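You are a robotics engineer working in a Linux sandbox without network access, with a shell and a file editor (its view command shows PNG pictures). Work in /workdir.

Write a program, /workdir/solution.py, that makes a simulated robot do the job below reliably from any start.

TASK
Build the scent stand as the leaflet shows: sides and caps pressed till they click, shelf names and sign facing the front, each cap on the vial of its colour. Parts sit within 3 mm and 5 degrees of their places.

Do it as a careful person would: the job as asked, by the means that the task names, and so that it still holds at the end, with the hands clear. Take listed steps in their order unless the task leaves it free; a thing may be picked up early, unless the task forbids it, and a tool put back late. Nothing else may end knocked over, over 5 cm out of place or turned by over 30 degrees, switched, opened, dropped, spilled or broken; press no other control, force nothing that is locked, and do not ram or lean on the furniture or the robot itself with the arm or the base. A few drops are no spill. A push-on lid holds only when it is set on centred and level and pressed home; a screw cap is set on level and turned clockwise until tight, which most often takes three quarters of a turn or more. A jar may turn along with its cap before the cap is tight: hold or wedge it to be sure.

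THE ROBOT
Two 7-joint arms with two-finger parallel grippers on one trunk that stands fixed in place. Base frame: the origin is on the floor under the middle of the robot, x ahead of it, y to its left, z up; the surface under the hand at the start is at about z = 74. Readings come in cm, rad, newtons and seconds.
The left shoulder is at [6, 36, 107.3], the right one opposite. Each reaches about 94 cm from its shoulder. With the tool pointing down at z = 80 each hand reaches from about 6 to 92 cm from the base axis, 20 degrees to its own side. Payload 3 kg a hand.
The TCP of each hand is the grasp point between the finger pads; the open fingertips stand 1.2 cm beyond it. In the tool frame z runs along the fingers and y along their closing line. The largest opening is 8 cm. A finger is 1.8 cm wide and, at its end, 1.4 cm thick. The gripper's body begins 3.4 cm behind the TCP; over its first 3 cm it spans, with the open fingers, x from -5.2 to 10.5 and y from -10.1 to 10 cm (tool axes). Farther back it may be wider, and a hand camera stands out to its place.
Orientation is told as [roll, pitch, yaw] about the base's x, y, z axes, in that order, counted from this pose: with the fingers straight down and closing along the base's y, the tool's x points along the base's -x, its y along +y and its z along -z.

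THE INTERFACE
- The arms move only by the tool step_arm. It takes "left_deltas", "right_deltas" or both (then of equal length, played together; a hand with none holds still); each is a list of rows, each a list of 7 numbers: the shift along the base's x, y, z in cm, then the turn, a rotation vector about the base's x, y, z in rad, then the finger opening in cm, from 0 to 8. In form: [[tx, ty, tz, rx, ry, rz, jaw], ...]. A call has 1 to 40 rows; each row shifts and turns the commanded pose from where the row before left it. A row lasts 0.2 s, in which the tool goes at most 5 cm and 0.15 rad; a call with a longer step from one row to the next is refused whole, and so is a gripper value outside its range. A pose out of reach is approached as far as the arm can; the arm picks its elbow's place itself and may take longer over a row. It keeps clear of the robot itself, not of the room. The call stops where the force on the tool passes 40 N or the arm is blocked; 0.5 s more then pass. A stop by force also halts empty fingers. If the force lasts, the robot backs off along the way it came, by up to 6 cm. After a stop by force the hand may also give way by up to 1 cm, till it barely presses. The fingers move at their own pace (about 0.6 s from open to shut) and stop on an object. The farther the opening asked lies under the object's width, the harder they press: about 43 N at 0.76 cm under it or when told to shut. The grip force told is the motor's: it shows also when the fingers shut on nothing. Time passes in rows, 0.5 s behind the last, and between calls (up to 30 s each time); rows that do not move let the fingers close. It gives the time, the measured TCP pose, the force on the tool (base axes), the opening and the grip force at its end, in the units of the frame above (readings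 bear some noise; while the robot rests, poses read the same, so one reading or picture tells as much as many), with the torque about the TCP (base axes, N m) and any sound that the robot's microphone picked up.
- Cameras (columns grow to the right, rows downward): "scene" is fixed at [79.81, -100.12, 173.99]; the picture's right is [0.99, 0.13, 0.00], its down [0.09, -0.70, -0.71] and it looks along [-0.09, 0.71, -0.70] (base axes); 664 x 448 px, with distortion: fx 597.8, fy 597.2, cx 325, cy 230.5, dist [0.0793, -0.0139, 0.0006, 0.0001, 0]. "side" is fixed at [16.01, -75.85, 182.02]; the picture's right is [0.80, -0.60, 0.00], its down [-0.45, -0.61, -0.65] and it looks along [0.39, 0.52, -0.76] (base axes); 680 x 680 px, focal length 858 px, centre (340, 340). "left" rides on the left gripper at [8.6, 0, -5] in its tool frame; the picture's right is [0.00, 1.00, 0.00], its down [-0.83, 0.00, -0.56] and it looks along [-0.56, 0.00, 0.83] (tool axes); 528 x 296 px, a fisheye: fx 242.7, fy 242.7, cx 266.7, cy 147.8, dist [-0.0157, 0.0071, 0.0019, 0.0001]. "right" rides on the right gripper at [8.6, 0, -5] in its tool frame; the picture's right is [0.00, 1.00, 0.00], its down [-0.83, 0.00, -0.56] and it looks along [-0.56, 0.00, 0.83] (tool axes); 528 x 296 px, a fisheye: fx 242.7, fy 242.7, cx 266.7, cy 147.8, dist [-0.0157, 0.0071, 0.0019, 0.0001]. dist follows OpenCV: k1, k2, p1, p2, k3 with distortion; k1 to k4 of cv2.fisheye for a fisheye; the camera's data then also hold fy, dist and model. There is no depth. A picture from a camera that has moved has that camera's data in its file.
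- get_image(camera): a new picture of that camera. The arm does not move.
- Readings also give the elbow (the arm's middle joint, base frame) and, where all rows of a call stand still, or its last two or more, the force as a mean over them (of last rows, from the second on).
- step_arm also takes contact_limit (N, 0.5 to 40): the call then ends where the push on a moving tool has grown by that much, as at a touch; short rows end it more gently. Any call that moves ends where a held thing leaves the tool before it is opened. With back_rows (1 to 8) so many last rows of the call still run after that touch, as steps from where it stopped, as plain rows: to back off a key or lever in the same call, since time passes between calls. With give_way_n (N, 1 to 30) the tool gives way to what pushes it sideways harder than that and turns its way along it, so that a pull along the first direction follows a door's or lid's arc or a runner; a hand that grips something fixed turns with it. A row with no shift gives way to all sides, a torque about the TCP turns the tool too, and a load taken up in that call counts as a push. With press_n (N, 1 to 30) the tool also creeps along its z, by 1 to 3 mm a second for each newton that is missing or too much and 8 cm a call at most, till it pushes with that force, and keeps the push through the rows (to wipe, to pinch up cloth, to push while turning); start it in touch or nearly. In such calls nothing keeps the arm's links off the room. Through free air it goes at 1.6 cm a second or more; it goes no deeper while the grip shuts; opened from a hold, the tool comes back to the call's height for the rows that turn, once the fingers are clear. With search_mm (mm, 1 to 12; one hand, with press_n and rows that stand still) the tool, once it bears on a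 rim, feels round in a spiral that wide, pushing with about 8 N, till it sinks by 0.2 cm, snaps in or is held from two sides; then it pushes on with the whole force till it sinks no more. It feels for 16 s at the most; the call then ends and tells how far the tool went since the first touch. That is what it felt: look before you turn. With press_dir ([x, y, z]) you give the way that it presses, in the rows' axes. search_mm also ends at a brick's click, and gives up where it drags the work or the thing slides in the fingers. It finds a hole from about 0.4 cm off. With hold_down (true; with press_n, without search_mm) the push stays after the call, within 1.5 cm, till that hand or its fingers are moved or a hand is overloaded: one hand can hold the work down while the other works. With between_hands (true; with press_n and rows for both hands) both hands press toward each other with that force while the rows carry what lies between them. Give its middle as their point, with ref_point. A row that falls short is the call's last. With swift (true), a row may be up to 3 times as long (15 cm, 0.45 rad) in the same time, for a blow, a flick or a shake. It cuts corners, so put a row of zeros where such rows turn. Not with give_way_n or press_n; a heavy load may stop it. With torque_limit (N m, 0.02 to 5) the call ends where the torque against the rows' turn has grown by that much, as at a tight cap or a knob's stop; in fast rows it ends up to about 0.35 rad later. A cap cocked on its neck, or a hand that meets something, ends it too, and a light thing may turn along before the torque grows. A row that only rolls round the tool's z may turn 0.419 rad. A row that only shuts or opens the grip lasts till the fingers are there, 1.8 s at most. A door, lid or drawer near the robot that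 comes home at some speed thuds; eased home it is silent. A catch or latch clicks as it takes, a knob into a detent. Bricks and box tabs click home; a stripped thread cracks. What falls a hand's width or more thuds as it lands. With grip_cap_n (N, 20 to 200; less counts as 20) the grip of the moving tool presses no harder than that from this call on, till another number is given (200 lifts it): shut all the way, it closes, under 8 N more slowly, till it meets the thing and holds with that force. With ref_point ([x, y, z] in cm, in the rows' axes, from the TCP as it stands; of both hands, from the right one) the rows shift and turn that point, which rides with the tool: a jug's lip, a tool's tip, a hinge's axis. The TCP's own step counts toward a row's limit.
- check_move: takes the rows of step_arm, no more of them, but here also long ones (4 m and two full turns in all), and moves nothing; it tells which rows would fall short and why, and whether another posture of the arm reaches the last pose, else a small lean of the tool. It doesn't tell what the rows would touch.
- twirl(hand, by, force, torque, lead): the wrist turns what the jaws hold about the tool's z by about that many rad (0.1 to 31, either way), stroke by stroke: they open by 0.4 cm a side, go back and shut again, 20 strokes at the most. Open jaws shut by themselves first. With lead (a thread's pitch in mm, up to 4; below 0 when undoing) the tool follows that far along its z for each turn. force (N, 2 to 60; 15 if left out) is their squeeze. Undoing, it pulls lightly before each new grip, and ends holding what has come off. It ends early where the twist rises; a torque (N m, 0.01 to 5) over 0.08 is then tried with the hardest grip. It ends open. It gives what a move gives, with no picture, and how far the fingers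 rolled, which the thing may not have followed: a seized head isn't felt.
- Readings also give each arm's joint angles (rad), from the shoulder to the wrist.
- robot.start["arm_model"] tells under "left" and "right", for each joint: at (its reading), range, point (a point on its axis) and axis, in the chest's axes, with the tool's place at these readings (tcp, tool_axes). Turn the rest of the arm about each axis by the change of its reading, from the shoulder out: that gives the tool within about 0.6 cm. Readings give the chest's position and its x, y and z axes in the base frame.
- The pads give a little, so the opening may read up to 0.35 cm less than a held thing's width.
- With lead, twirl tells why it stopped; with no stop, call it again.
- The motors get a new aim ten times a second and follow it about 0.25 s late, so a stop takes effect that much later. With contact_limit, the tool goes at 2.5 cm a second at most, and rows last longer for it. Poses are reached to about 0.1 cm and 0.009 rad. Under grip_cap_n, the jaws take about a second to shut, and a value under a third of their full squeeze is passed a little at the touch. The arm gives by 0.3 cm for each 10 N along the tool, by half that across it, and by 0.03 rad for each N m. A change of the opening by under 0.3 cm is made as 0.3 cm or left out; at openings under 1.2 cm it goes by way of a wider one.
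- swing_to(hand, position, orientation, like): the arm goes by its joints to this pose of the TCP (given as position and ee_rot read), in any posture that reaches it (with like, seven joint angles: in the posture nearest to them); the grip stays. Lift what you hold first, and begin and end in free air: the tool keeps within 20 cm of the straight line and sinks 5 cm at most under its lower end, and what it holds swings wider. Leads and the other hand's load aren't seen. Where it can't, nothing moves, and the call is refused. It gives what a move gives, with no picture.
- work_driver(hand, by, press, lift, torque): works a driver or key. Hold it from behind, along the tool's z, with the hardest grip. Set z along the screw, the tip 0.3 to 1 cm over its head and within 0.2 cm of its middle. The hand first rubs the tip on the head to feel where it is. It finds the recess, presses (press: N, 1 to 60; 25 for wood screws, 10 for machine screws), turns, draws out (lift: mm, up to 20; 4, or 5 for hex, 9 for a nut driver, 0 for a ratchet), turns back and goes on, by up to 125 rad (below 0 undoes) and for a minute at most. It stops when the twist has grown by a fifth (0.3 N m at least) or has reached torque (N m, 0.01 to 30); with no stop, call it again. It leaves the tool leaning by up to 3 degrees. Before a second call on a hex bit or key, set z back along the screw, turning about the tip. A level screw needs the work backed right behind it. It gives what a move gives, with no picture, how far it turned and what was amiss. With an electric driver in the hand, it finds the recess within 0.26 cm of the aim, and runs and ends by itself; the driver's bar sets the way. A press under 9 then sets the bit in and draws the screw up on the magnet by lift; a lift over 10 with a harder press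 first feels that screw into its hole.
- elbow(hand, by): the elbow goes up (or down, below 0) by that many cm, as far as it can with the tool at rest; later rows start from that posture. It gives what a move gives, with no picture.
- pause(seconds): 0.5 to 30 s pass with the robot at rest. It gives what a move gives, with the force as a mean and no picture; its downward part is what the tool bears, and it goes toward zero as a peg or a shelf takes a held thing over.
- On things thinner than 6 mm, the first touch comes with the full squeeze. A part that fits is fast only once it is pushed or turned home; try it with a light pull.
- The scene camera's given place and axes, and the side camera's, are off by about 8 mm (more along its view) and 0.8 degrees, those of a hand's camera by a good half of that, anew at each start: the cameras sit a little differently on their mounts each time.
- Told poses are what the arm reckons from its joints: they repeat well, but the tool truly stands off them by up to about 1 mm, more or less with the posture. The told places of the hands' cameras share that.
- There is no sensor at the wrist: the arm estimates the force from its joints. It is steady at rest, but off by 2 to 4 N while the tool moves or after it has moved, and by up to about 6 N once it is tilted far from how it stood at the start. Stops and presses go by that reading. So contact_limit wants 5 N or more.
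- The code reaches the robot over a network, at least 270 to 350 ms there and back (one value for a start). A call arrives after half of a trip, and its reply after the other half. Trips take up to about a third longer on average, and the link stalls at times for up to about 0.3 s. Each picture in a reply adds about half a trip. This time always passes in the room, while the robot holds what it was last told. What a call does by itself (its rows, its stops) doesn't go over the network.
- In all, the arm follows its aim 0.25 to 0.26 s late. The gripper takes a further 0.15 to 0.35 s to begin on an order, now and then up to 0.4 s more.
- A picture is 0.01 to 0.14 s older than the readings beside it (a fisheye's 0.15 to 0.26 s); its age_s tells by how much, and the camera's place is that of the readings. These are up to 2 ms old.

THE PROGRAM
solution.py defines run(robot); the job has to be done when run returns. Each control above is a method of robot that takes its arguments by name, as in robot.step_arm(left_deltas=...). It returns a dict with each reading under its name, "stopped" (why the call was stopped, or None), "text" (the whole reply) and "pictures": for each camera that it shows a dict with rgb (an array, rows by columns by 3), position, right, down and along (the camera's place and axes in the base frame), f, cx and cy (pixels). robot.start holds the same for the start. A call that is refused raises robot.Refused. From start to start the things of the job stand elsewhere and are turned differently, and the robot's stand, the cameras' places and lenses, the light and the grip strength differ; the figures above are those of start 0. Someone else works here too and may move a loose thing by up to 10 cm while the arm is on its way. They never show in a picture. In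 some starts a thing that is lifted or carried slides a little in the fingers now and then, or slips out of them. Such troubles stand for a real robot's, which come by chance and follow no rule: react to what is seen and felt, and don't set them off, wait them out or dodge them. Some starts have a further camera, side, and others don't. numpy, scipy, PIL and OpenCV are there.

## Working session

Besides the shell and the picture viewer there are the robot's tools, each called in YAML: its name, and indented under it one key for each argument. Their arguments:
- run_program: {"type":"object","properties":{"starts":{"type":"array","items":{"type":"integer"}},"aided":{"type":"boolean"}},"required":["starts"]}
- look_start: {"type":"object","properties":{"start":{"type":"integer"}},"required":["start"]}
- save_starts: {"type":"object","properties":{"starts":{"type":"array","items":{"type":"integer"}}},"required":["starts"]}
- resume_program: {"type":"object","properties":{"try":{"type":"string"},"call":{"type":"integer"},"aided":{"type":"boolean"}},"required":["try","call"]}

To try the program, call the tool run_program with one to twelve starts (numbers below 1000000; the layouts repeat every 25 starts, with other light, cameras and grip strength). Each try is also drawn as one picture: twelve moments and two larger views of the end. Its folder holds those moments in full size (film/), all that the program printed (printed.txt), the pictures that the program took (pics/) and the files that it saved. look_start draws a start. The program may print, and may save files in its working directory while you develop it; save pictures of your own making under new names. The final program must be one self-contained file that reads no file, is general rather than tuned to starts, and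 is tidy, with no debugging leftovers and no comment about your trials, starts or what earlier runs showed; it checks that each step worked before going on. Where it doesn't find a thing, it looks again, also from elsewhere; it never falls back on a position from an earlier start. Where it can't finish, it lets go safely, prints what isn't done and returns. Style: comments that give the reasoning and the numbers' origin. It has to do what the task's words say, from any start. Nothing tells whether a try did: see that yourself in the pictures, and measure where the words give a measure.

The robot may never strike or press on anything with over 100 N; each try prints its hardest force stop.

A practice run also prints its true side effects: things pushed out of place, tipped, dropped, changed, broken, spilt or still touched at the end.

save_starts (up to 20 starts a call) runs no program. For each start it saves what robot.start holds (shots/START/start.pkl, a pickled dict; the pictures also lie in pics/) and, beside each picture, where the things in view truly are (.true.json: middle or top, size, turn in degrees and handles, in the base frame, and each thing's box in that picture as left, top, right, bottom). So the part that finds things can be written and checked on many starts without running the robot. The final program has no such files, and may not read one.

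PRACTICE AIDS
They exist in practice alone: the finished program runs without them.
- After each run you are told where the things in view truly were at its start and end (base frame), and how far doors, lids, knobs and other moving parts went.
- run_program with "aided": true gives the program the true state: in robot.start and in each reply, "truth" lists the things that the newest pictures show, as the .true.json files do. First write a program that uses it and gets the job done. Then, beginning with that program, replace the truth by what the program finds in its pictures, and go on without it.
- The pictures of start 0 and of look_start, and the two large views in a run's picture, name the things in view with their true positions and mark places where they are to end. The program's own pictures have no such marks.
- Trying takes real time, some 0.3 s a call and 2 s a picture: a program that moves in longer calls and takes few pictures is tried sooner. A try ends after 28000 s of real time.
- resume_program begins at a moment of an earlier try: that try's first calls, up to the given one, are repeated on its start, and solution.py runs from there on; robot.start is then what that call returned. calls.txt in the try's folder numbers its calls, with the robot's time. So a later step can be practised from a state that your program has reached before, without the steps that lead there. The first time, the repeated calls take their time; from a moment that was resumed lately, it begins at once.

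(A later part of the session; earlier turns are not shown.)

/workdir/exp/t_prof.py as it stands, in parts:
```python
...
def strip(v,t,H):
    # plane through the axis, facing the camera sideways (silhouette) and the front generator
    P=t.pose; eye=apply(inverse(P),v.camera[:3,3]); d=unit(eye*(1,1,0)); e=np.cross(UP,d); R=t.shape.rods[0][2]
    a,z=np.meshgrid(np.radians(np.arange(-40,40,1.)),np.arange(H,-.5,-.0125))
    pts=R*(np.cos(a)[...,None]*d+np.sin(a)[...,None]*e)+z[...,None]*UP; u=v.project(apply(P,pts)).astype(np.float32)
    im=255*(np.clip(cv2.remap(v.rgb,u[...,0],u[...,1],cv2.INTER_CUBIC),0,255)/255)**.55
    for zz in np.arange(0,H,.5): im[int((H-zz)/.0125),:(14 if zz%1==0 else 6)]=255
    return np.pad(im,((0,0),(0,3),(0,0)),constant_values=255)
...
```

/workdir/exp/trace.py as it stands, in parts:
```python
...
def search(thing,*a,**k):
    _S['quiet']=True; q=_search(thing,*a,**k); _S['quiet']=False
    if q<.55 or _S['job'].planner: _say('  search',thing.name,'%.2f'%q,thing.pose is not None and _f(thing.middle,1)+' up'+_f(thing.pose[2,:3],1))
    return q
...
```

```bash
cd /workdir && cat src/70_scene.py src/80_job.py
```

```text
# ---------------------------------------------------------------------------
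# Keeping track of the scene
# ---------------------------------------------------------------------------

class Scene:
    """The things on the table, and the moves that the arms make to look at them."""

    PARK = (28, 58, 112)  # beside the trunk, high above the table, clear of the other arm
    # Camera place, heading and lean for the left hand; the right hand's are their mirror images.
    # Together they see all of AREA from above, and its middle from four sides.
    SURVEY = (((50, 22, 118), 0, -22), ((40, 2, 104), 10, 8), ((64, -6, 106), 75, -8),
              ((62, 42, 108), -70, -2), ((80, 12, 112), -165, -12))
    FOUND = 0.3  # least quality of a search that counts; wrong things reach about 0.25

    def __init__(self, robot):
        self.link = Link(robot)
        self.arms = [Arm(self.link, side) for side in ('right', 'left')]
        self.board, self.parts = make_kit()
        self.rack = Thing('rack', rack_shape())
        self.room = self.planner = None

    def things(self, *without):
        return [thing for thing in [self.board, self.rack] + self.parts if thing.pose is not None and thing not in without]

    @property
    def stand(self):
        return [thing for thing in self.things() if thing.mounted]

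    def parking(self, arm):
        return pose(np.multiply(self.PARK, (1, arm.sign, 1)), tool_axes(0))

    def move(self, arm, *waypoints, **options):
        """Move the tool and what it holds; any stop on the way is trouble."""
        stopped = arm.go(*waypoints, **options)
        arm.take_bearings()
        arm.carry_along()
        if stopped:
            raise Trouble(f'the {arm.side} arm {stopped}')

    def travel(self, arm, goal):
        """Go over everything to `goal`, or to as near above it as is clear; the other arm makes way."""
        for other in self.arms:
            if other is not arm and other.load is None:
                self.park(other)
        self.fly(arm, goal)

    def fly(self, arm, goal):
        load = apply(arm.hold, arm.load.shape.skin) if arm.load else np.zeros((0, 3))
        if self.planner:
            waypoints = self.planner.route(arm, goal, self.things(arm.load), load)
        else:  # nothing is known of the table yet: keep well above it
            waypoints = [shifted(arm.aim, max(0, 106 - arm.aim[2, 3]) * UP), goal]
        self.move(arm, *waypoints, pace=0.7 if arm.load else 1)

    def park(self, arm):
        if np.linalg.norm(arm.aim[:3, 3] - self.parking(arm)[:3, 3]) > 1:
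            self.fly(arm, self.parking(arm))

    def look(self, arm):
        picture = self.link.robot.get_image(camera=arm.side)['pictures'][arm.side]
        return View(arm, picture, arm.pose, arm.reading('opening'))

    def look_at(self, points, distances, arms=None, **wishes):
        arm, tool = self.planner.viewpoint(points, self.things(), arms or self.arms, distances, **wishes)
        arm.jaw = 8.0
        self.travel(arm, tool)
        return self.look(arm)

    def overview(self):
        """Pictures of the whole table."""
        views = []
        for arm in self.arms:
            for eye, heading, lean in self.SURVEY:
                arm.jaw = 8.0
                self.travel(arm, arm.looking(np.multiply(eye, (1, arm.sign, 1)), heading * arm.sign, lean))
                views.append(self.look(arm))
        return views

    def survey(self):
        """Find the whole kit, and learn how the hand cameras sit on their mounts."""
        views = self.overview()
        self.room = Room(views)
        # The large flat parts come first: the cameras' first correction rests on them.
        planks = [self.board] + [part for part in self.parts if part.kind == 'shelf']
        for thing in planks:
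            self.find(thing, views)
        self.calibrate(views)
        self.find_sides(views)
        for thing in self.parts:
            if thing.pose is None:
                self.find(thing, views)
        self.calibrate(views)
        self.room.carve(views, self.things())
        self.planner = Planner(self.arms, self.room)
        for thing in [self.board] + self.parts:
            if thing.pose is None:
                self.seek(thing)
        # Near views from all sides tell a camera's offset from that of the things it sees.
        near = []
        for arm in self.arms:
            for _ in range(3):
                near.append(self.look_at(self.board.middle[None] + UP, (20, 24), [arm],
                                         unlike=[view for view in near if view.arm is arm]))
        self.calibrate(views + near)
        for thing in self.things():
            if thing.shape.mark:
                self.turn_to_front(thing, views + near)
        self.calibrate(views + near)
        self.room.carve(near, self.things())

    def calibrate(self, views):
        bodies = [Body([thing], ON_TABLE) for thing in self.things()]
        fit(views, bodies, self.things(), (8, 6, 4, 3, 2.5), calibrate=True)

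    def find(self, thing, views, rests=(pose(TABLE * UP),), **options):
        if search(thing, views, self.room, self.things(thing), rests, **options) < self.FOUND:
            thing.pose = None
        return thing.pose is not None

    def find_sides(self, views):
        """The sides stand in a rack, and are found more surely together with it."""
        loaded = Thing('rack', rack_shape(loaded=True))
        if self.find(loaded, views):
            self.rack.pose = loaded.pose
            # The side next to the board is taken first, so that it is out of the way of the other.
            places = [loaded.pose @ pose((x, 0, RACK_HEIGHT)) for x in (-RACK_SLOT_X, RACK_SLOT_X)]
            for side, place in zip(self.parts, sorted(places, key=lambda place: place[1, 3])):
                side.pose = place

    def turn_to_front(self, thing, views):
        """The board, the shelves and the sign look alike from both ends: their marks tell the front."""
        ways = [thing, thing.at(thing.pose @ pose(axes=about('z', 180)))]
        normal, ink, blank, _ = thing.shape.mark
        more = []
        for attempt in range(5):
            as_is, turned = (mark_evidence(way, views + more, self.things()) for way in ways)
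            if abs(as_is - turned) > 1.5 or attempt == 4:
                break
            way = ways[(attempt + (turned > as_is)) % 2]
            more.append(self.look_at(apply(way.pose, np.vstack([ink, blank])[::5]), (20, 25, 31),
                                     normal=way.pose[:3, :3] @ normal, unlike=more[:-1]))
        if turned > as_is:
            thing.pose = ways[1].pose

    def is_there(self, thing, body, views):
        return body.support > 0.5 and body.weakest > 0.3

    def seek(self, thing):
        """Look for a thing that is not where it was thought to be: around there first, then all over the table."""
        views, last = [], thing.pose
        if last is not None:
            around = np.r_[thing.middle[:2], TABLE + 2]
            thing.pose = None
            for _ in range(4):
                views.append(self.look_at(around + lattice((-8, -8, 0), (8, 8, 0), 4), (32, 38), unlike=views))
            area = np.clip(around[:2] + [[-20], [20]], *AREA)
        if last is None or not self.find(thing, views, area=area):
            views += self.overview()
            if not self.find(thing, views):
                raise Trouble(f'the {thing.name} is not to be found')
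        if thing.shape.mark:
            self.turn_to_front(thing, views)


# ---------------------------------------------------------------------------
# The job
# ---------------------------------------------------------------------------

class Job(Scene):
    HOVER = 6.0       # a part is looked at from at least this far above its grip
    TOUCH = 7.0       # N; the arm's force estimate is off by up to 4 N while it moves
    NEAR_SLACK = (0.4, 0.4, 0.08, 0.002, 0.002, 0.03)  # told tool heights are off by up to 0.1 cm
    NEAR_REACHES = (12, 7, 4, 3)

    def make_room(self, index):
        """Set a part aside if the growing stand would put it out of the gripper's reach."""
        part = self.parts[index]
        then = self.things(*self.parts[:index + 1]) + [earlier.at(earlier.home) for earlier in self.parts[:index]]
        now, later = (self.planner.stances(part, others, grips_for(part))[1].max() for others in (self.things(part), then))
        if later < min(0.5, now):
            plan = self.planner.staging(part, self.things(part), then, part.home)
            if plan:
                self.take(part, plan)
                self.set_down(part, plan)

    def mount(self, index):
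        part = self.parts[index]
        for _ in range(3):
            plan = self.planner.plan(part, part.home, self.things(part))
            detour = None
            if part.kind != 'side' and (not plan or plan.score < 0.35):
                detour = self.planner.staging(part, self.things(part), self.things(part), part.home)
            if detour and (not plan or detour.score > plan.score + 0.15):
                self.take(part, detour)
                self.set_down(part, detour)
            elif plan:
                self.take(part, plan)
                self.insert(part, plan)
                return
            else:
                raise Trouble('no way')

    def take(self, thing, plan):
        arm, believed = plan.arm, thing.pose
        arm.jaw = plan.grip.opening
        self.travel(arm, shifted(plan.pick, self.HOVER * UP))
        view, body = self.look(arm), Body([thing], self.NEAR_SLACK)
        fit([view], [body], self.things(), self.NEAR_REACHES)
        if not self.is_there(thing, body, [view]):
            thing.pose = believed
            raise Trouble(f'the {thing.name} is not where it was')
        thing.pose[2, 3] = believed[2, 3] + (thing.pose[2, 3] - believed[2, 3]) / 2
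        tool = thing.pose @ inverse(believed) @ plan.pick
        self.move(arm, shifted(tool, (arm.aim[2, 3] - tool[2, 3]) * UP), shifted(tool, self.HOVER * UP), pace=0.3)
        self.move(arm, tool, pace=0.3, contact_limit=self.TOUCH)
        # Shut at full speed, a finger would strike the part; steps of 0.45 cm make the touch gentle.
        opening = arm.set_jaw(*(plan.grip.width + np.array([0.9, 0.45, 0])), 0)
        if not -0.7 < opening - plan.grip.width < 0.35:
            arm.set_jaw(plan.grip.opening)
            raise Trouble(f'the fingers missed the {thing.name}')
        off = (inverse(arm.pose) @ tool)[:3, 3] * (1, 0, 1)  # along y the fingers have centred it
        arm.load, arm.hold, arm.grip = thing, pose(off) @ inverse(tool) @ thing.pose, plan.grip
        self.move(arm, shifted(arm.aim, 2.5 * UP), pace=0.25)

    def aimed(self, arm, goal):
        """The tool pose that brings what the arm holds to `goal`; a round thing keeps its spin."""
        if arm.load.round:
            goal = goal @ pose(axes=about('z', heading_of((inverse(goal) @ arm.aim @ arm.hold)[:3, 0])))
        return goal @ inverse(arm.hold)

    def see_load(self, arm, view):
        """Correct the pose in which the arm holds its load."""
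        arm.load.pose = view.tool @ arm.hold
        arm.load.pose, support = held_pose(arm.load, view, self.things())
        arm.hold = inverse(view.tool) @ arm.load.pose
        return support

    def set_down(self, thing, plan):
        arm = plan.arm
        self.travel(arm, shifted(plan.place, 3 * UP))
        self.see_load(arm, self.look(arm))
        tool = self.aimed(arm, plan.goal)
        self.move(arm, shifted(tool, 3 * UP), pace=0.4)
        arm.go(shifted(tool, -0.15 * UP), pace=0.3, contact_limit=self.TOUCH)
        self.let_go(arm)
        thing.pose = plan.goal
        fit([self.look(arm)], [Body([thing], ON_TABLE)], self.things(), self.NEAR_REACHES)

    def let_go(self, arm):
        arm.set_jaw(arm.grip.opening)
        arm.load = None
        arm.relax()
        self.move(arm, shifted(arm.aim, self.HOVER * UP), pace=0.3)

    def insert(self, part, plan):
        arm = plan.arm
        self.travel(arm, shifted(plan.place, (part.depth + 2) * UP))
        for _ in range(3):
            view = self.look(arm)
            self.see_load(arm, view)
            fit([view], [Body(self.stand, self.NEAR_SLACK)], self.things(), self.NEAR_REACHES)
            if part.round:  # a vial has play in its pocket, a shelf on its pegs
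                fit([view], [Body(part.bearers, (0.08, 0.08, 0.03, 0.002, 0.002, 0.005))], self.things(), (4, 3))
            tool = self.aimed(arm, part.home)
            above = shifted(tool, (arm.aim[2, 3] - tool[2, 3]) * UP)
            error = np.linalg.norm(above[:3, 3] - arm.aim[:3, 3]) + 10 * np.linalg.norm(turn_between(arm.aim, above))
            self.move(arm, above, shifted(tool, (part.depth + 1.5) * UP), pace=0.3)
            if error < 0.5:
                break
        arm.go(shifted(tool, -0.2 * UP), pace=0.3, contact_limit=self.TOUCH)

        def short():
            return arm.pose[2, 3] - tool[2, 3]

        heard = ''
        if short() > 0.25:
            heard += arm.press(8, 6, give_way_n=2)
        if short() > 0.6 * part.depth:
            heard += arm.press(10, 6, search_mm=4)
        if part.clicks and 'snap' not in heard:
            heard += arm.press(30, 12, give_way_n=2)
        self.note(part, short(), heard)
        self.let_go(arm)
        part.pose, part.mounted = part.home, True
        view = self.look(arm)
        fit([view], [Body(self.stand, self.NEAR_SLACK)], self.things(), self.NEAR_REACHES)
        twin = part.at(part.pose)
        fit([view], [Body([twin], (0.3, 0.3, 0.3, 0.03, 0.03, 0.03))], self.things(part) + [twin], (8, 4, 3))

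    def note(self, *what):
        pass

    def recover(self, part):
        for arm in self.arms:
            if arm.load and arm.reading('opening') > arm.grip.width - 0.8:
                raise Trouble('still holding')
            if arm.aim[2, 3] < 100:
                arm.load = None
                self.move(arm, shifted(arm.aim, self.HOVER * UP), pace=0.3)
            arm.load = None
        self.seek(part)

    def persist(self, step, index):
        for _ in range(3):
            try:
                return step(index)
            except Trouble:
                self.recover(self.parts[index])
        raise Trouble('gave up')

    def prepare(self):
        self.survey()
        for index in range(len(self.parts)):
            self.persist(self.make_room, index)

    def build(self):
        for index, part in enumerate(self.parts):
            if not part.mounted:
                self.persist(self.mount, index)
        for arm in self.arms:
            self.park(arm)


def run(robot):
    job = Job(robot)
    job.prepare()
    job.build()
```

```bash
cd /workdir && cat exp/trace.py lg.sh build.sh exp/runs.py exp/lib.py; ls runs | tail -30; ls runs/017_start1 | head -20
```

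```text
# ======================= development tracing (not part of the final program) =======================
import pickle, time, traceback, re, os
_log=open('log.txt','w',buffering=1); _S={'job':None,'n':0,'calls':0}
def _say(*a):
    t=_S["job"].link.readings.get("t",0) if _S["job"] else 0
    print('%6.1f c%d'%(t,_S['calls']),*a,file=_log)
def _f(x,n=2): return '['+' '.join('%.*f'%(n,v) for v in np.ravel(x))+']'
def _hl(T): return 'h%.0f l%.0f'%(heading_of(np.cross(T[:3,1],UP)),np.degrees(np.arcsin(np.clip(-T[2,0],-1,1))))
_call=Link.call
def _tcall(self,control,**a):
    _S['calls']+=1; r=_call(self,control,**a); side='left' if 'left_deltas' in a or a.get('hand')=='left' else 'right'
    opts={k:v for k,v in a.items() if 'deltas' not in k and k not in('press_dir','position','orientation','like')}; heard=re.findall(r'heard:[^\n]*',r['text']); rows=np.array(a.get(side+'_deltas',[[0]*7]))
    if opts or r['stopped'] or heard or not rows[:,:6].any():
        _say('    ',side[0],opts or '',_f(r[side+'_position']),'F',_f(r[side+'_contact_force'],1),'open',r[side+'_opening'],(r['stopped'] or '').replace('the force on the tool','F').split(';')[0][:110],*heard,*re.findall(r'went since[^\n]*',r['text']))
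    return r
Link.call=_tcall
def _overlay(v,things,scale=2):
    im=cv2.resize(v.rgb*(0.6+0.4*v.usable[...,None]).astype(np.float32),None,fx=scale,fy=scale,interpolation=cv2.INTER_CUBIC)
    P,N,I=v.edge_samples(things)
    if len(P):
        off,w=v.edge_offsets(P,N,2.5)
        for u,o,ww in zip((v.project(P)+.5)*scale-.5,off,w): cv2.circle(im,(int(round(u[0])),int(round(u[1]))),1,(0,255,0) if abs(o)<1 and ww>.1 else (255,0,255),-1)
    return np.ascontiguousarray(np.clip(im,0,255).astype(np.uint8)[:,:,::-1])
_look=Scene.look
def _tlook(self,arm):
    _S['calls']+=1; robot=self.link.robot
    class Spy:
        def get_image(s,**k): r=robot.get_image(**k); _S['truth']=r.get('truth'); return r
    self.link.robot=Spy()
    try: v=_look(self,arm)
    finally: self.link.robot=robot
    v.number=_S['calls']
    _S.setdefault('looks',{})[v.number]=dict(side=arm.side,tool=v.tool,aim=arm.aim,opening=arm.reading('opening'),mount=arm.told_mount@arm.mount,poses={t.name:t.pose.copy() for t in self.things()},mounted=[t.name for t in self.stand],load=arm.load and arm.load.name,hold=arm.hold,truth=_S['truth'])
    return v
Scene.look=_tlook
_fit=fit
def fit(views,bodies,things,reaches,calibrate=False):
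    _fit(views,bodies,things,reaches,calibrate)
    if len(views)==1 and reaches and not _S.get('quiet'):
        v=views[0]; _say('   fit',v.number,*['%s%s %s %s s%.2f/%.2f n%d'%(b.things[0].name,'+'*(len(b.things)>1),_f(b.moved[:3]),_f(np.degrees(b.moved[3:]),1),b.support,b.weakest,b.samples) for b in bodies])
        cv2.imwrite('fit%03d.jpg'%v.number,_overlay(v,things),[1,88])
_search=search
def search(thing,*a,**k):
    _S['quiet']=True; q=_search(thing,*a,**k); _S['quiet']=False
    if q<.55 or _S['job'].planner: _say('  search',thing.name,'%.2f'%q,thing.pose is not None and _f(thing.middle,1)+' up'+_f(thing.pose[2,:3],1))
    return q
_hp=held_pose
def held_pose(thing,view,things):
    _S['quiet']=True; P0=thing.pose; P,s=_hp(thing,view,things); _S['quiet']=False
    M=inverse(view.tool)@P@inverse(P0)@view.tool; tr=''
    for t in _S.get('truth') or []:
        d=np.array(t['centre'])-apply(P0,thing.shape.middle)
        if np.linalg.norm(d)<2.5 and t['name'].split()[-1]=={'sign':'board'}.get(thing.kind,thing.kind): tr='TRUE off%s tilt %s'%(_f(d),t['tilt'])
    _say('   held',view.number,thing.name,_f(M[:3,3]),_f(np.degrees(turn_between(np.eye(4),M)),1),'s%.2f'%s,tr)
    return P,s
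_mc=mark_evidence
def mark_evidence(thing,*a):
    r=_mc(thing,*a); _S.setdefault('mc',{}).setdefault(thing.name,[]).append('%.1f'%r); return r
def _wrap(cls,name):
    f=getattr(cls,name,None)
    if f is None: return
    def g(self,*a,**k):
        d=[x.name if isinstance(x,Thing) else '%s %.2f %s > %s grip%s'%(x.arm.side,x.score,_hl(x.pick),_hl(x.place),_f(x.grip.tool[:3,3],1)) if isinstance(x,Plan) else '' for x in a]
        _say(name,*d)
        try: return f(self,*a,**k)
        except Trouble as e:
            if not getattr(e,'said',0): e.said=1; _say('!!',name,type(e).__name__,e); _S.setdefault('troubles',[]).append('c%d %s %s: %s'%(_S['calls'],name,d[0] if d else '',str(e)[-60:]))
            raise
        finally:
            if name=='survey':
                _say(_S.get('mc'),[_f(as_values(a.mount),3) for a in self.arms]); _say({t.name:_f(t.middle[:2],1)+'%.0f'%heading_of(t.pose[:3,0]) for t in self.things()})
    setattr(cls,name,g)
for _n in 'survey take set_down insert seek push_home hand_over inspect recover'.split(): _wrap(Job,_n)
Job.note=lambda self,part,short,heard: _say('  ==',part.name,'short %.2f'%short,re.findall('heard:[^\n]*',heard))
def _state(j): return dict(things=[(t.pose,t.mounted,{k:v for k,v in vars(t).items() if isinstance(v,(bool,int,float))}) for t in [j.board,j.rack]+j.parts],room=vars(j.room),arms=[(a.mount,a.aim,a.jaw,a.strained) for a in j.arms],start=_S['start'],calls=_S['calls'])
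_mount=Job.mount
def _tmount(self,*a):
    if not any(arm.load for arm in self.arms): pickle.dump(_state(self),open('ck%03d.pkl'%_S['calls'],'wb'))
    return _mount(self,*a)
Job.mount=_tmount
_init=Job.__init__
class _Proxy:
    def __init__(s,robot,start): s._r=robot; s.start=start
    def __getattr__(s,k): return getattr(s._r,k)
def _tinit(self,robot):
    _S['job']=None; ck=None
    if 'arm_model' not in robot.start or robot.start['t']>0: ck=pickle.load(open(open('/workdir/resume.txt').read().strip(),'rb'))
    _S['start']=ck['start'] if ck else {**robot.start,'pictures':{k:{a:b for a,b in p.items() if a!='rgb'} for k,p in robot.start['pictures'].items()}}
    _init(self,_Proxy(robot,_S['start']) if ck else robot); _S['job']=self
    if ck:
        _S['calls']=ck['calls']; self.room=Room.__new__(Room); vars(self.room).update(ck['room']); self.planner=Planner(self.arms,self.room); self.prepare=lambda:None
        self.link.readings=robot.start if 'left_position' in robot.start else robot.pause(seconds=0.5)
        for t,(p,m,o) in zip([self.board,self.rack]+self.parts,ck['things']): vars(t).update(o); t.pose,t.mounted=p,m
        for a,st in zip(self.arms,ck['arms']): a.mount,a.aim,a.jaw,a.strained=st
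Job.__init__=_tinit
_run=run
def run(robot):
    t0=time.time()
    try: _run(robot)
    except Exception: _say(traceback.format_exc()); print(traceback.format_exc().strip().split('\n')[-1][-80:])
    finally:
        j=_S['job']; pickle.dump(dict(looks=_S.get('looks'),clutter=j.room and j.room.clutter,inland=j.room and j.room.inland),open('looks.pkl','wb'))
        _say('real %.0f s'%(time.time()-t0),'mounted',sum(p.mounted for p in j.parts))
#!/bin/sh
# lg.sh run [from-call [to-call]]: compact log
awk -v a=${2:-0} -v b=${3:-99999} '/^ *[0-9.]+ c[0-9]+/{n=substr($2,2)+0; if(n>=a&&n<=b) print}' runs/$1/log.txt | sed -E "s/^ *[0-9.]+ //; s/ +/ /g; s/'//g; s/\{contact_limit: 7.0\}/CL/; s/stopped in row [0-9]+ \([a-z]+ hand\): F changed by as much as was asked/TOUCH/; s/press_n: /P/; s/give_way_n: /gw/; s/-0\.0+([] ])/0\1/g; s/([[ ])0\.0+([] ])/\10\2/g; s/([[ \/s-])0\./\1./g; s/\{hand: [a-z]+\}/relax/" | cut -c1-${W:-170}
#!/bin/sh
cd /workdir; if [ "$1" = final ]; then cat src/*.py > solution.py; else cat src/*.py exp/trace.py > solution.py; fi; python -m py_compile solution.py && wc -l solution.py; python exp/lint.py
from exp.lib import *
import json,os
from PIL import Image
def load_run(run):
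    """views of a traced run by call number; view.L has the beliefs at that look"""
    s=int(run.split('start')[1]); D=pickle.load(open(f'/workdir/runs/{run}/looks.pkl','rb')); views={}
    ck=sorted(glob.glob(f'/workdir/runs/{run}/ck*.pkl'))
    class R: Refused=Exception; start=pickle.load(open(ck[0],'rb'))['start'] if ck else FakeRobot(s).start
    link=Link(R); arms={k:Arm(link,k) for k in('left','right')}
    files=sorted((f for f in glob.glob(f'/workdir/runs/{run}/pics/*.png') if not os.path.basename(f).startswith('000')),key=lambda f:int(os.path.basename(f).split('_')[0]))
    files=files[len(files)-len(D['looks']):]
    for (n,L),f in zip(D['looks'].items(),files):
        j=json.load(open(f[:-4]+'.json')); j['rgb']=np.array(Image.open(f).convert('RGB')); a=arms[L['side']]; assert L['side'] in f
        a.mount=inverse(a.told_mount)@L['mount']; v=View(a,j,L['tool'],L['opening']); v.L=L; v.number=n; views[n]=v
    return arms,views,D
def kit_at(v):
    kit=kit_dict()
    for k,p in v.L['poses'].items(): kit[k].pose=p.copy(); kit[k].mounted=k in v.L['mounted']
    if v.L['load']: kit[v.L['load']].pose=v.tool@v.L['hold']
    return kit,[t for t in kit.values() if t.pose is not None]
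"""scratch: loads the src files as one namespace"""
import glob, pickle, sys, time
sys.path.insert(0,'/workdir')
for _f in sorted(glob.glob('/workdir/src/*.py')): exec(compile(open(_f).read(),_f,'exec'))
from truth import truth
class FakeRobot:
    class Refused(Exception): pass
    def __init__(s,n): s.start=pickle.load(open(f'/workdir/shots/{n%25}/start.pkl','rb'))
def save(f,im): cv2.imwrite(f,np.ascontiguousarray(np.clip(im,0,255).astype(np.uint8)[:,:,::-1]))
def fake_arms(s):
    link=Link(FakeRobot(s)); return {k:Arm(link,k) for k in('left','right')}
def load_survey(s,run='005'):
    arms=fake_arms(s); raw=pickle.load(open(glob.glob(f'/workdir/runs/{run}_start{s}/views.pkl')[0],'rb'))
    return arms,[View(arms[side],p,T,o) for side,p,T,o in raw]
def kit_dict():
    b,parts=make_kit(); return {t.name:t for t in [b,Thing('rack',rack_shape())]+parts}
def true_kit(s):
    kit=kit_dict(); n=0; sides=[]
    for t in truth(s):
        name={'stand board':'board','name board':'sign'}.get(t['name'],t['name']); z=74
        if name=='stepped side': name=('left side','right side')[n]; n+=1; z=75.6; sides.append(t)
        if name in kit: kit[name].pose=pose((*t['centre'][:2],z),about('z',t['yaw']))
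    if len(sides)==2: kit['rack'].pose=pose((*np.mean([t['centre'][:2] for t in sides],0),74),about('z',sides[0]['yaw']))
    return kit
def overlay(v,things,scale=2):
    im=cv2.resize(v.rgb*(0.6+0.4*v.usable[...,None]).astype(np.float32),None,fx=scale,fy=scale,interpolation=cv2.INTER_CUBIC)
    P,N,I=v.edge_samples(things)
    if len(P):
        off,w=v.edge_offsets(P,N,2.5)
        for u,o,ww in zip((v.project(P)+.5)*scale-.5,off,w): cv2.circle(im,(int(round(u[0])),int(round(u[1]))),int(scale>1.7),(0,255,0) if abs(o)<1 and ww>.1 else (255,0,255),-1)
    return im
005_start7
005_start8
005_start9
006_start0
007_start0
008_start0
009_start0
010_start0
011_start0
012_start0
013_start0
013_start10
013_start6
014_start0
014_start6
015_start0
015_start6
016_start6
017_start1
017_start10
017_start11
017_start12
017_start13
017_start2
017_start3
017_start4
017_start5
017_start7
017_start8
017_start9
calls.txt
ck063.pkl
ck079.pkl
ck094.pkl
ck109.pkl
ck122.pkl
ck135.pkl
ck152.pkl
ck165.pkl
ck178.pkl
ck194.pkl
ck205.pkl
film
film.png
fit039.jpg
fit050.jpg
fit052.jpg
fit063.jpg
fit066.jpg
fit072.jpg
```

```bash
cd /workdir && for s in 1 2 3 4 5 7 8 9 10 11 12 13; do echo "--- $s"; ./lg.sh 017_start$s | grep -E '!!|heard: [^a]|thud|left the|leaves|slip|Traceback' | cut -c1-200; done
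```

```text
--- 1
c75 l {P30, gw2} [72.42 -.04 82.62] F [1.2 .4 28.0] open 1.19 heard: snap
c75 == left side short .06 [heard: snap]
c90 l {P30, gw2} [73.06 -17.05 82.60] F [1.4 2.7 28.4] open 1.19 heard: snap
c90 == right side short -.15 [heard: snap]
c185 r [72.71 -40.59 88.76] F [-1.2 -2.5 -.1] open 0 stopped in row 5 (right hand): the held thing left the tool
c185 !! insert Trouble the right arm stopped in row 5 (right hand): the held thing left the tool; the commanded pose is now the measured one
c196 !! take Trouble the red vial is not where it was
c207 !! take Trouble the red vial is not where it was
c237 !! seek Trouble the red vial is not to be found
c237 Traceback (most recent call last):
--- 2
c76 l {P30, gw2} [74.41 -8.40 82.51] F [4.1 -3.8 28.7] open 1.2 heard: snap
c76 == left side short -.13 [heard: snap]
c93 l {P30, gw2} [58.40 -2.72 82.56] F [-.8 -.4 27.5] open 1.2 heard: snap
c93 == right side short -.08 [heard: snap]
c157 !! take Trouble the right arm stopped in row 6 (right hand): the arm was blocked (forearm on something outside); the commanded pose is now the measured one
c170 !! take Trouble the right arm stopped in row 6 (right hand): the arm was blocked (forearm on something outside); the commanded pose is now the measured one
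c183 !! take Trouble the right arm stopped in row 6 (right hand): the arm was blocked (forearm on something outside); the commanded pose is now the measured one
c192 Traceback (most recent call last):
--- 3
c75 l {P30, gw2} [68.68 5.50 79.58] F [-4.0 .9 29.7] open 1.2 heard: snap
c75 == left side short .04 [heard: snap]
c106 !! take Trouble the fingers missed the brown shelf
c123 !! take Trouble the left arm stopped in row 4 (left hand): the force on the tool changed by as much as was asked; the commanded pose now lies on the rows line, as fa
c140 !! take Trouble the left arm stopped in row 6 (left hand): the force on the tool changed by as much as was asked; the commanded pose now lies on the rows line, as fa
c151 Traceback (most recent call last):
--- 4
c62 l {P30, gw2} [51.58 -1.14 79.54] F [-1.2 1.2 28.8] open 1.2 heard: snap
c62 == right side short -.14 [heard: snap]
c99 l [67.70 24.54 91.28] F [-1.6 1.1 -.8] open 0 stopped in row 6 (left hand): the held thing left the tool heard: thud
c99 !! insert Trouble the left arm stopped in row 6 (left hand): the held thing left the tool; the commanded pose is now the measured one
c242 l {P30, gw2} [48.61 11.53 84.29] F [-1.4 .4 27.6] open 2.59 heard: snap, snap
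c242 == orange cap short -.19 [heard: snap, snap]
c257 l {P30, gw2} [48.14 3.51 84.30] F [.5 -.7 30.3] open 2.59 heard: snap
c257 == blue cap short -.17 [heard: snap]
c274 r {P30, gw2} [53.62 11.40 87.30] F [1.3 -1.9 29.8] open 2.57 heard: snap
c274 == red cap short -.13 [heard: snap]
c290 r {P30, gw2} [53.37 3.51 87.30] F [1.0 -1.3 30.4] open 2.59 heard: snap
c290 == purple cap short -.12 [heard: snap]
c305 r {P30, gw2} [58.47 11.10 90.66] F [.9 -1.8 29.2] open 2.59 heard: snap
c305 == yellow cap short -.16 [heard: snap]
c320 r {P30, gw2} [58.35 3.08 90.41] F [1.0 -1.1 29.4] open 2.62 heard: snap
c320 == green cap short -.14 [heard: snap]
--- 5
c64 l {P30, gw2} [72.75 -9.34 82.50] F [1.1 -3.0 29.0] open 1.2 heard: snap
c64 == left side short -.12 [heard: snap]
c80 l {P10, search_mm: 4} [55.77 -8.57 82.53] F [-.3 .5 1.0] open 1.2 stopped in row 6 (left hand): it sank and bears again, or is held from two sides heard: snap went si
c80 == right side short .02 [heard: snap]
c255 l {P30, gw2} [68.72 -.17 84.33] F [0 1.1 29.6] open 2.58 heard: snap
c255 == orange cap short -.16 [heard: snap]
c271 r {P30, gw2} [60.54 .10 84.45] F [-1.1 -.8 29.3] open 2.6 heard: snap
c271 == blue cap short -.07 [heard: snap]
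c286 r {P30, gw2} [68.37 -5.29 87.55] F [-2.7 -1.1 29.6] open 2.6 heard: snap
c286 == red cap short -.10 [heard: snap]
c315 l {P30, gw2} [60.41 -5.14 87.41] F [1.0 .7 29.2] open 2.58 heard: snap
c315 == purple cap short -.18 [heard: snap]
c331 r {P30, gw2} [68.18 -10.63 90.53] F [-.5 -2.3 30.2] open 2.62 heard: snap
c331 == yellow cap short 0 [heard: snap]
c346 r {P30, gw2} [60.15 -10.26 90.55] F [-2.2 -2.4 29.1] open 2.58 heard: snap
c346 == green cap short 0 [heard: snap]
--- 7
c62 l {P30, gw2} [59.56 -.12 79.58] F [-1.3 1.7 31.3] open 1.2 heard: snap
c62 == left side short .01 [heard: snap]
c77 l {P30, gw2} [58.14 -17.05 79.60] F [1.3 -3.9 28.6] open 1.2 heard: snap
c77 == right side short -.08 [heard: snap]
c233 l {P30, gw2} [56.63 -4.52 84.27] F [-1.8 .2 29.7] open 2.57 heard: snap
c233 == orange cap short -.25 [heard: snap]
c251 r {P30, gw2} [56.04 -12.33 84.29] F [-.2 .1 29.4] open 2.58 heard: snap
c251 == blue cap short -.19 [heard: snap]
c266 r {P30, gw2} [61.66 -4.67 87.28] F [-2.7 -.9 31.1] open 2.61 heard: snap
c266 == red cap short -.15 [heard: snap]
c282 l {P30, gw2} [61.31 -12.79 87.26] F [-3.2 1.6 31.1] open 2.57 heard: snap
c282 == purple cap short -.03 [heard: snap]
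c298 r {P30, gw2} [66.72 -5.19 90.43] F [-3.7 -.9 29.4] open 2.6 heard: snap
c298 == yellow cap short -.11 [heard: snap]
c313 r {P30, gw2} [66.09 -13.11 90.49] F [-2.5 0 29.5] open 2.6 heard: snap
c313 == green cap short -.03 [heard: snap]
--- 8
c75 l {P30, gw2} [71.35 6.13 82.55] F [-.3 0 28.2] open 1.19 heard: snap
c75 == left side short -.08 [heard: snap]
c88 l [72.95 -10.93 85.54] F [.6 -.8 -2.2] open 0 stopped in row 5 (left hand): the held thing left the tool
c88 !! insert Trouble the left arm stopped in row 5 (left hand): the held thing left the tool; the commanded pose is now the measured one
c121 !! seek Trouble the right side is not to be found
c121 Traceback (most recent call last):
--- 9
c63 l {P30, gw2} [64.11 -10.86 82.63] F [.6 .8 28.8] open 1.19 heard: snap
c63 == right side short .05 [heard: snap]
c71 !! take Trouble the left arm stopped in row 5 (left hand): the force on the tool changed by as much as was asked; the commanded pose now lies on the rows line, as far
c190 r [75.64 -23.79 88.12] F [.1 .4 .9] open 0 stopped in row 4 (right hand): the held thing left the tool
c190 !! insert Trouble the right arm stopped in row 4 (right hand): the held thing left the tool; the commanded pose is now the measured one
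c201 !! take Trouble the purple vial is not where it was
c231 !! seek Trouble the purple vial is not to be found
c231 Traceback (most recent call last):
--- 10
c66 l {P30, gw2} [70.37 -.11 82.71] F [-1.4 2.3 30.7] open 1.2 heard: snap
c66 == left side short -.31 [heard: snap]
c76 !! take Trouble the fingers missed the right side
c91 !! take Trouble the fingers missed the right side
c106 !! take Trouble the fingers missed the right side
c115 Traceback (most recent call last):
--- 11
c63 l {P30, gw2} [64.97 10.85 82.52] F [-2.7 -.5 30.2] open 1.21 heard: snap
c63 == left side short -.27 [heard: snap]
c79 l {P30, gw2} [64.89 -6.17 82.56] F [.6 2.1 28.1] open 1.21 heard: snap
c79 == right side short -.18 [heard: snap]
c242 l {P30, gw2} [56.39 6.30 84.28] F [-1.4 1.9 31.7] open 2.59 heard: snap
c242 == orange cap short -.13 [heard: snap]
c258 r {P30, gw2} [56.19 -1.60 84.34] F [1.7 .4 29.3] open 2.59 heard: snap
c258 == blue cap short -.16 [heard: snap]
c274 l {P30, gw2} [61.46 6.48 87.36] F [-.9 -1.4 29.4] open 2.61 heard: snap
c274 == red cap short -.05 [heard: snap]
c290 l {P30, gw2} [61.28 -1.64 87.40] F [.4 -1.2 29.1] open 2.61 heard: snap
c290 == purple cap short -.01 [heard: snap]
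c306 r {P30, gw2} [66.36 6.36 90.51] F [.7 .4 29.5] open 2.61 heard: snap
c306 == yellow cap short -.07 [heard: snap]
c321 r {P30, gw2} [66.29 -1.63 90.56] F [-.1 -1.0 29.3] open 2.59 heard: snap
c321 == green cap short 0 [heard: snap]
--- 12
c84 !! take Trouble the fingers missed the brown shelf
c129 !! take Trouble the fingers missed the brown shelf
c150 !! take Trouble the fingers missed the brown shelf
c162 !! seek Trouble the right arm stopped in row 3 (right hand): the force on the tool passed its limit at 55 N (the readings are from after the stop) (hand on the other
c162 Traceback (most recent call last):
--- 13
c55 !! take Trouble the fingers missed the sign
c81 !! take Trouble the fingers missed the sign
c133 !! take Trouble the fingers missed the sign
c152 Traceback (most recent call last):
```

```bash
cd /workdir && for s in 1 2 3 4 5 7 8 9 10 11 12 13; do ./lg.sh 017_start$s | grep -E 'held' | python -c "
import sys,re
for l in sys.stdin:
    m=re.search(r'TRUE off\[([^\]]*)\] tilt (\S+)',l)
    e=re.findall(r'\[([^\]]*)\]',l)
    est=max(abs(float(x)) for x in e[0].split())
    if m:
        d=max(abs(float(x)) for x in m.group(1).split())
        if d>0.2 or float(m.group(2))>2 or est>0.1: print($s,l.strip())
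    elif 'cap' not in l or est>0.1: print($s,l.strip())
"; done
```

```text
1 c130 held 130 cream shelf [-.09 .04 -.03] [-.1 -1.0 .7] s.68 TRUE off[-.22 .03 .01] tilt 0
1 c148 r {P10, search_mm: 4} [77.73 -8.39 92.90] F [-1.0 0 .3] open 1.78 stopped in row 6 (right hand): it sank and bears again, or is held from two sides went since the fi
1 c185 r [72.71 -40.59 88.76] F [-1.2 -2.5 -.1] open 0 stopped in row 5 (right hand): the held thing left the tool
2 c45 held 45 pink shelf [-.11 -.02 -.06] [-.2 -1.3 -.3] s.86 TRUE off[.10 -.02 .07] tilt 0
2 c92 l {P10, search_mm: 4} [58.32 -2.78 82.62] F [-1.4 .4 2.0] open 1.2 stopped in row 6 (left hand): it sank and bears again, or is held from two sides went since the fir
3 c45 held 45 pink shelf [-.05 .01 -.08] [.6 .7 -1.4] s.75 TRUE off[.29 -.13 -.16] tilt 1
3 c87 held 87 right side [-.12 .02 .09] [0 0 .2] s.77 TRUE off[.04 -.02 0] tilt 1
3 c91 held 91 right side [0 0 0] [0 .0 0] s.84 TRUE off[.02 .03 .22] tilt 1
4 c99 l [67.70 24.54 91.28] F [-1.6 1.1 -.8] open 0 stopped in row 6 (left hand): the held thing left the tool heard: thud
5 c63 l {P10, search_mm: 4} [72.90 -9.38 82.63] F [.8 -.9 .4] open 1.2 stopped in row 6 (left hand): it sank and bears again, or is held from two sides went since the first
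5 c80 l {P10, search_mm: 4} [55.77 -8.57 82.53] F [-.3 .5 1.0] open 1.2 stopped in row 6 (left hand): it sank and bears again, or is held from two sides heard: snap went si
5 c105 held 105 pink shelf [.15 .02 -.01] [-.1 .5 0] s.75 TRUE off[.05 -.04 .04] tilt 1
5 c132 held 132 cream shelf [.01 .05 .20] [0 -.1 0] s.77 TRUE off[-.10 -.02 -.15] tilt 0
7 c89 held 89 brown shelf [-.16 .02 .13] [-.2 .5 .1] s.62 TRUE off[.04 .01 -.06] tilt 0
7 c119 held 119 cream shelf [-.06 0 .42] [.3 -14.2 -.4] s.28 TRUE off[.52 .07 -1.55] tilt 35
7 c121 held 121 cream shelf [-.01 0 .06] [-.3 6.3 -.3] s.41 TRUE off[.90 .04 .68] tilt 47
7 c125 l {P10, search_mm: 4} [65.98 -.90 87.10] F [-1.3 -.2 -.1] open 5.71 stopped in row 6 (left hand): it sank and bears again, or is held from two sides went since the f
7 c246 held 246 blue cap [.01 .02 -.13] [-.1 4.9 0] s.71 TRUE off[.06 -.07 .02] tilt 0
7 c248 held 248 blue cap [0 .00 0] [0 .0 0] s.90 TRUE off[.04 -.03 -.11] tilt 5
8 c88 l [72.95 -10.93 85.54] F [.6 -.8 -2.2] open 0 stopped in row 5 (left hand): the held thing left the tool
9 c190 r [75.64 -23.79 88.12] F [.1 .4 .9] open 0 stopped in row 4 (right hand): the held thing left the tool
11 c59 held 59 left side [-.13 .04 .18] [-.1 -.1 .1] s.85 TRUE off[0 .02 .02] tilt 0
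11 c75 held 75 right side [-.08 .02 .18] [0 .2 .3] s.78 TRUE off[.06 .03 .03] tilt 0
11 c91 held 91 brown shelf [-.15 .01 -.06] [0 .7 -.1] s.82 TRUE off[-.06 -.06 .05] tilt 0
11 c202 held 202 yellow vial [-.07 .03 .12] [.2 3.0 .1] s.46 TRUE off[.06 .08 .07] tilt 0
11 c204 held 204 yellow vial [.08 .01 -.27] [.1 -5.7 .1] s.59 TRUE off[.04 -.01 .15] tilt 3
11 c223 held 223 green vial [-.07 .03 .15] [.1 3.7 .1] s.50 TRUE off[.05 -.02 .02] tilt 0
11 c225 held 225 green vial [0 0 0] [0 .0 0] s.41 TRUE off[0 -.01 .12] tilt 4
12 c44 held 44 left side [0 0 0] [0 0 0] s.88 TRUE off[.09 -.03 -.08] tilt 23
12 c46 held 46 left side [-.06 .02 .03] [-.1 -1.2 .2] s.91 TRUE off[.08 .06 -.11] tilt 23
12 c48 held 48 left side [0 0 0] [0 0 0] s.87 TRUE off[.07 .01 -.03] tilt 23
12 c52 l {P10, search_mm: 4} [61.88 12.19 82.59] F [-.1 -.7 1.4] open 1.2 stopped in row 6 (left hand): it sank and bears again, or is held from two sides went since the fir
12 c67 held 67 right side [0 0 .00] [0 .0 0] s.83 TRUE off[.09 -.01 -.06] tilt 8
12 c69 held 69 right side [0 0 .00] [0 0 0] s.79 TRUE off[.08 -.05 .06] tilt 13
13 c44 held 44 pink shelf [.09 0 .20] [-.5 10.8 2.1] s.57 TRUE off[-.34 .24 -.34] tilt 3Traceback (most recent call last):
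  File "<string>", line 6, in <module>
    est=max(abs(float(x)) for x in e[0].split())
                                   ~^^^
IndexError: list index out of range
Traceback (most recent call last):
  File "<string>", line 6, in <module>
    est=max(abs(float(x)) for x in e[0].split())
                                   ~^^^
IndexError: list index out of range
Traceback (most recent call last):
  File "<string>", line 6, in <module>
    est=max(abs(float(x)) for x in e[0].split())
                                   ~^^^
IndexError: list index out of range
Traceback (most recent call last):
  File "<string>", line 6, in <module>
    est=max(abs(float(x)) for x in e[0].split())
                                   ~^^^
IndexError: list index out of range
```

```bash
cd /workdir && ./lg.sh 017_start12 0 86; grep -n "^ *[0-9.]* c3[0-9] " runs/017_start12/log.txt | cut -c1-600 | head -5
```

```text
c0 survey
c36 {board: [18.7, -9.1], brown shelf: [-.3, 3.4], pink shelf: [.0, 4.6], cream shelf: [4.6, -.5], sign: [-.6, 4.0]} [[.486 -.157 1.079 .004 -.002 .002], [-.204 .224 .555
c36 {board: [53.4 -7.6]12, rack: [73.7 28.6]-121, left side: [72.2 26.0]-121, right side: [75.3 31.1]-121, brown shelf: [66.0 15.5]-4, pink shelf: [76.7 -9.1]-96, cream s
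c36 take left side left .80 h149 l-50 > h-78 l-50 grip[0 2.7 6.8]
c38 fit 38 left side [-.10 -.07 -.05] [0 0 .2] s.95/.89 n91
c40 l CL [74.43 24.53 82.37] F [.2 -.5 .2] open 2.86 
c41 l [74.43 24.52 82.38] F [.3 -.5 .2] open 1.2 
c42 insert left side left .80 h149 l-50 > h-78 l-50 grip[0 2.7 6.8]
c44 held 44 left side [0 0 0] [0 0 0] s.88 TRUE off[.09 -.03 -.08] tilt 23
c44 fit 44 board [0 -.17 -.01] [0 0 .3] s.93/.89 n212
c46 held 46 left side [-.06 .02 .03] [-.1 -1.2 .2] s.91 TRUE off[.08 .06 -.11] tilt 23
c46 fit 46 board [-.03 0 -.01] [0 0 -.1] s.93/.90 n211
c48 held 48 left side [0 0 0] [0 0 0] s.87 TRUE off[.07 .01 -.03] tilt 23
c48 fit 48 board [.03 .05 -.02] [0 0 .0] s.94/.91 n209
c50 l CL [61.83 12.08 88.64] F [-.5 -.6 -.7] open 1.2 
c51 l {P8, gw2} [61.80 12.05 86.75] F [-.2 -1.1 -.7] open 1.2 
c52 l {P10, search_mm: 4} [61.88 12.19 82.59] F [-.1 -.7 1.4] open 1.2 stopped in row 6 (left hand): it sank and bears again, or is held from two sides went since the fir
c53 l {P30, gw2} [61.35 12.02 81.81] F [.1 -.6 28.9] open 1.2 
c53 == left side short -.85 []
c54 l [61.35 12.00 81.81] F [.2 -1.8 .1] open 2.79 
c55 l relax [61.34 11.99 81.90] F [.2 -1.7 .1] open 2.79 
c57 fit 57 board+ [-.03 -.08 0] [0 0 0] s.94/.93 n177
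c57 fit 57 left side [0 .00 0] [0 .0 0] s.00/.00 n0
c57 take right side left .67 h149 l-35 > h-78 l-35 grip[0 2.7 6.8]
c59 fit 59 right side [-.09 -.06 -.04] [0 0 .2] s.97/.94 n90
c61 l CL [77.53 29.66 82.39] F [.6 -1.0 .3] open 2.79 
c62 l [77.52 29.68 82.44] F [.5 -.2 .4] open 1.2 
c63 insert right side left .67 h149 l-35 > h-78 l-35 grip[0 2.7 6.8]
c65 held 65 right side [0 0 .00] [0 0 0] s.86 TRUE off[.09 -.02 -.02] tilt 0
c65 fit 65 board+ [-.05 -.06 0] [0 0 0] s.78/.70 n9
c67 held 67 right side [0 0 .00] [0 .0 0] s.83 TRUE off[.09 -.01 -.06] tilt 8
c67 fit 67 board+ [0 .00 0] [0 .0 0] s.00/.00 n0
c69 held 69 right side [0 0 .00] [0 0 0] s.79 TRUE off[.08 -.05 .06] tilt 13
c69 fit 69 board+ [0 .00 0] [0 .0 0] s.00/.00 n0
c71 l CL [74.91 25.41 85.44] F [.6 -1.4 -.2] open 1.2 
c72 l {P8, gw2} [74.94 25.41 83.54] F [0 -1.2 0] open 1.2 
c73 l {P10, search_mm: 4} [74.96 25.56 83.27] F [-2.0 -.9 6.2] open 1.2 went since the first touch: [.07, .12, -.02]
c74 l {P30, gw2} [74.66 25.15 83.08] F [-4.7 -3.0 29.5] open 1.2 
c74 == right side short .46 []
c75 l [74.68 25.19 83.10] F [-.3 -1.3 -.7] open 2.79 
c76 l relax [74.66 25.21 83.23] F [-.2 -1.8 -1.0] open 2.79 
c78 fit 78 board+ [0 .00 0] [0 .0 0] s.00/.00 n0
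c78 fit 78 right side [0 .00 0] [0 .0 0] s.00/.00 n0
c78 take brown shelf left 1.00 h-94 l0 > h-78 l0 grip[0 .0 2.2]
c80 fit 80 brown shelf [.29 .80 -.03] [0 .0 -.7] s.66/.60 n128
c82 l CL [72.87 23.86 88.03] F [.6 -1.9 -.5] open 6.59 
c83 l [72.87 23.86 88.05] F [.6 -1.7 -.6] open 0 
c84 l [72.87 23.86 88.05] F [.5 -1.6 -.5] open 6.59 
c84 !! take Trouble the fingers missed the brown shelf
c84 recover brown shelf
c85 seek brown shelf
2: 109.8 c36 {'board': ['18.7', '-9.1'], 'brown shelf': ['-0.3', '3.4'], 'pink shelf': ['0.0', '4.6'], 'cream shelf': ['4.6', '-0.5'], 'sign': ['-0.6', '4.0']} ['[0.486 -0.157 1.079 0.004 -0.002 0.002]', '[-0.204 0.224 0.555 0.002 0.004 0.005]']
3: 109.8 c36 {'board': '[53.4 -7.6]12', 'rack': '[73.7 28.6]-121', 'left side': '[72.2 26.0]-121', 'right side': '[75.3 31.1]-121', 'brown shelf': '[66.0 15.5]-4', 'pink shelf': '[76.7 -9.1]-96', 'cream shelf': '[70.7 8.1]0', 'sign': '[67.0 -23.0]-180', 'orange vial': '[83.1 -33.4]0', 'blue vial': '[69.8 -29.2]0', 'red vial': '[69.6 -42.0]0', 'purple vial': '[77.3 -43.1]0', 'yellow vial': '[77.5 -36.2]0', 'green vial': '[76.5 -30.0]-0', 'orange cap': '[49.2 -26.0]-0', 'blue cap': '[62.8 -42.7]0', 'red cap': '[63.7 -28.4]-0', 'purple cap': '[55.9 -29.4]0', 'yellow cap': '[50.7 -32.7]-0', 'green
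4: 109.8 c36 take left side left 0.80 h149 l-50 > h-78 l-50 grip[0.0 2.7 6.8]
5: 128.0 c38    fit 38 left side [-0.10 -0.07 -0.05] [-0.0 0.0 0.2] s0.95/0.89 n91
```

View /workdir/runs/017_start12/film.png

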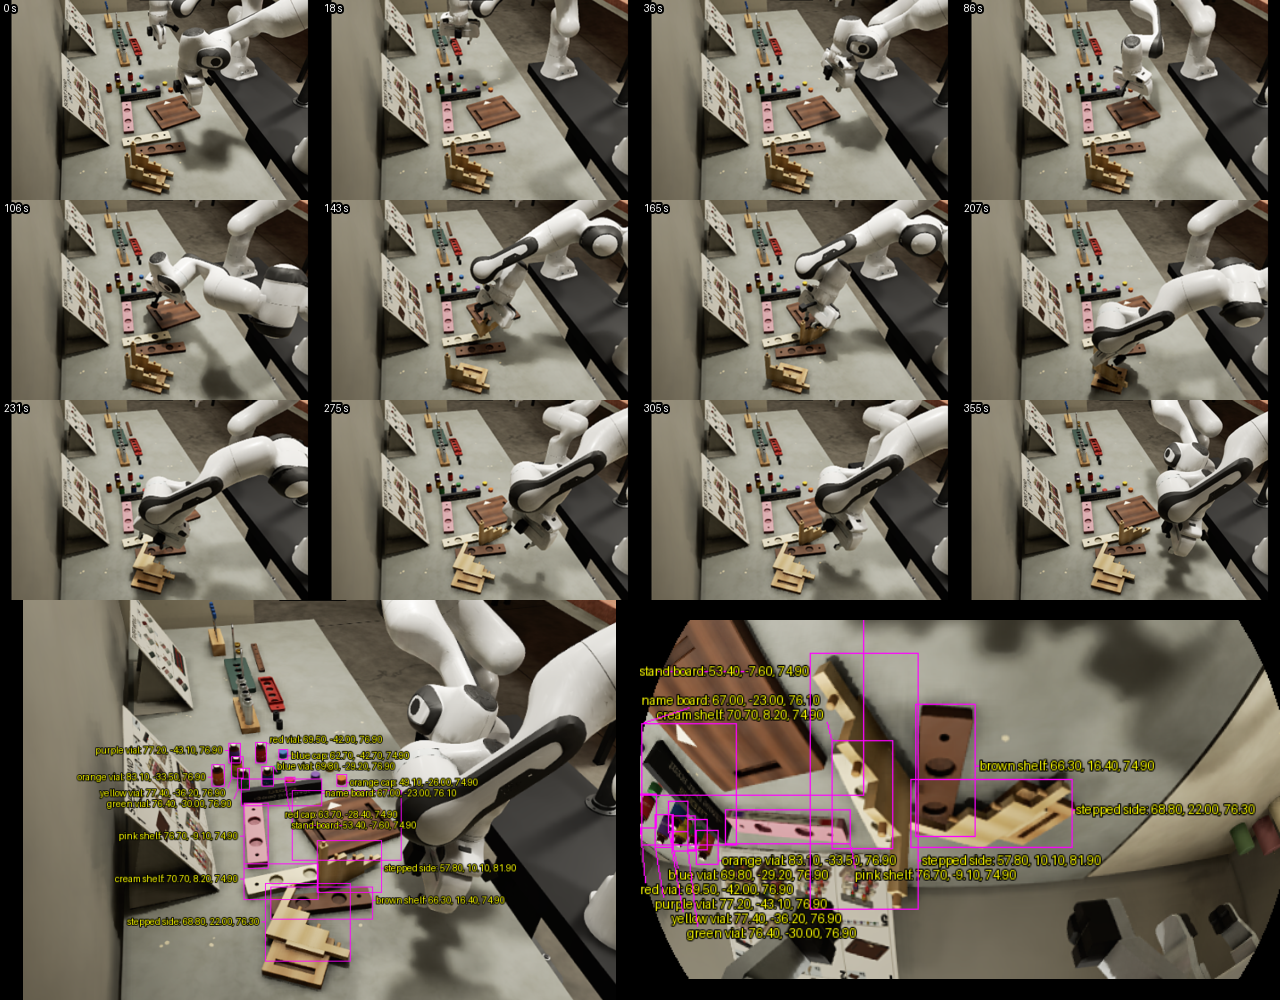

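```bash
cd /workdir && sed -n '40,52p' runs/017_start12/calls.txt | cut -c1-400; for s in 1 2 3 4 5 7 8 9 10 11 12 13; do echo $s $(grep -c -i short runs/017_start$s/calls.txt); done; head -c 1500 runs/017_start12/printed.txt
```

```text
40 133.4 s step_arm
41 135.3 s step_arm
42 136.9 s step_arm
43 140.0 s step_arm
44 140.3 s get_image
45 142.2 s step_arm
46 142.5 s get_image
47 144.2 s step_arm
48 144.6 s get_image
49 146.3 s step_arm
50 147.3 s step_arm
51 149.4 s step_arm
52 156.6 s step_arm
1 0
2 0
3 0
4 0
5 0
7 0
8 0
9 0
10 0
11 0
12 0
13 0
er the stop) (hand on the other arm); the commanded pose is now the measured one
```

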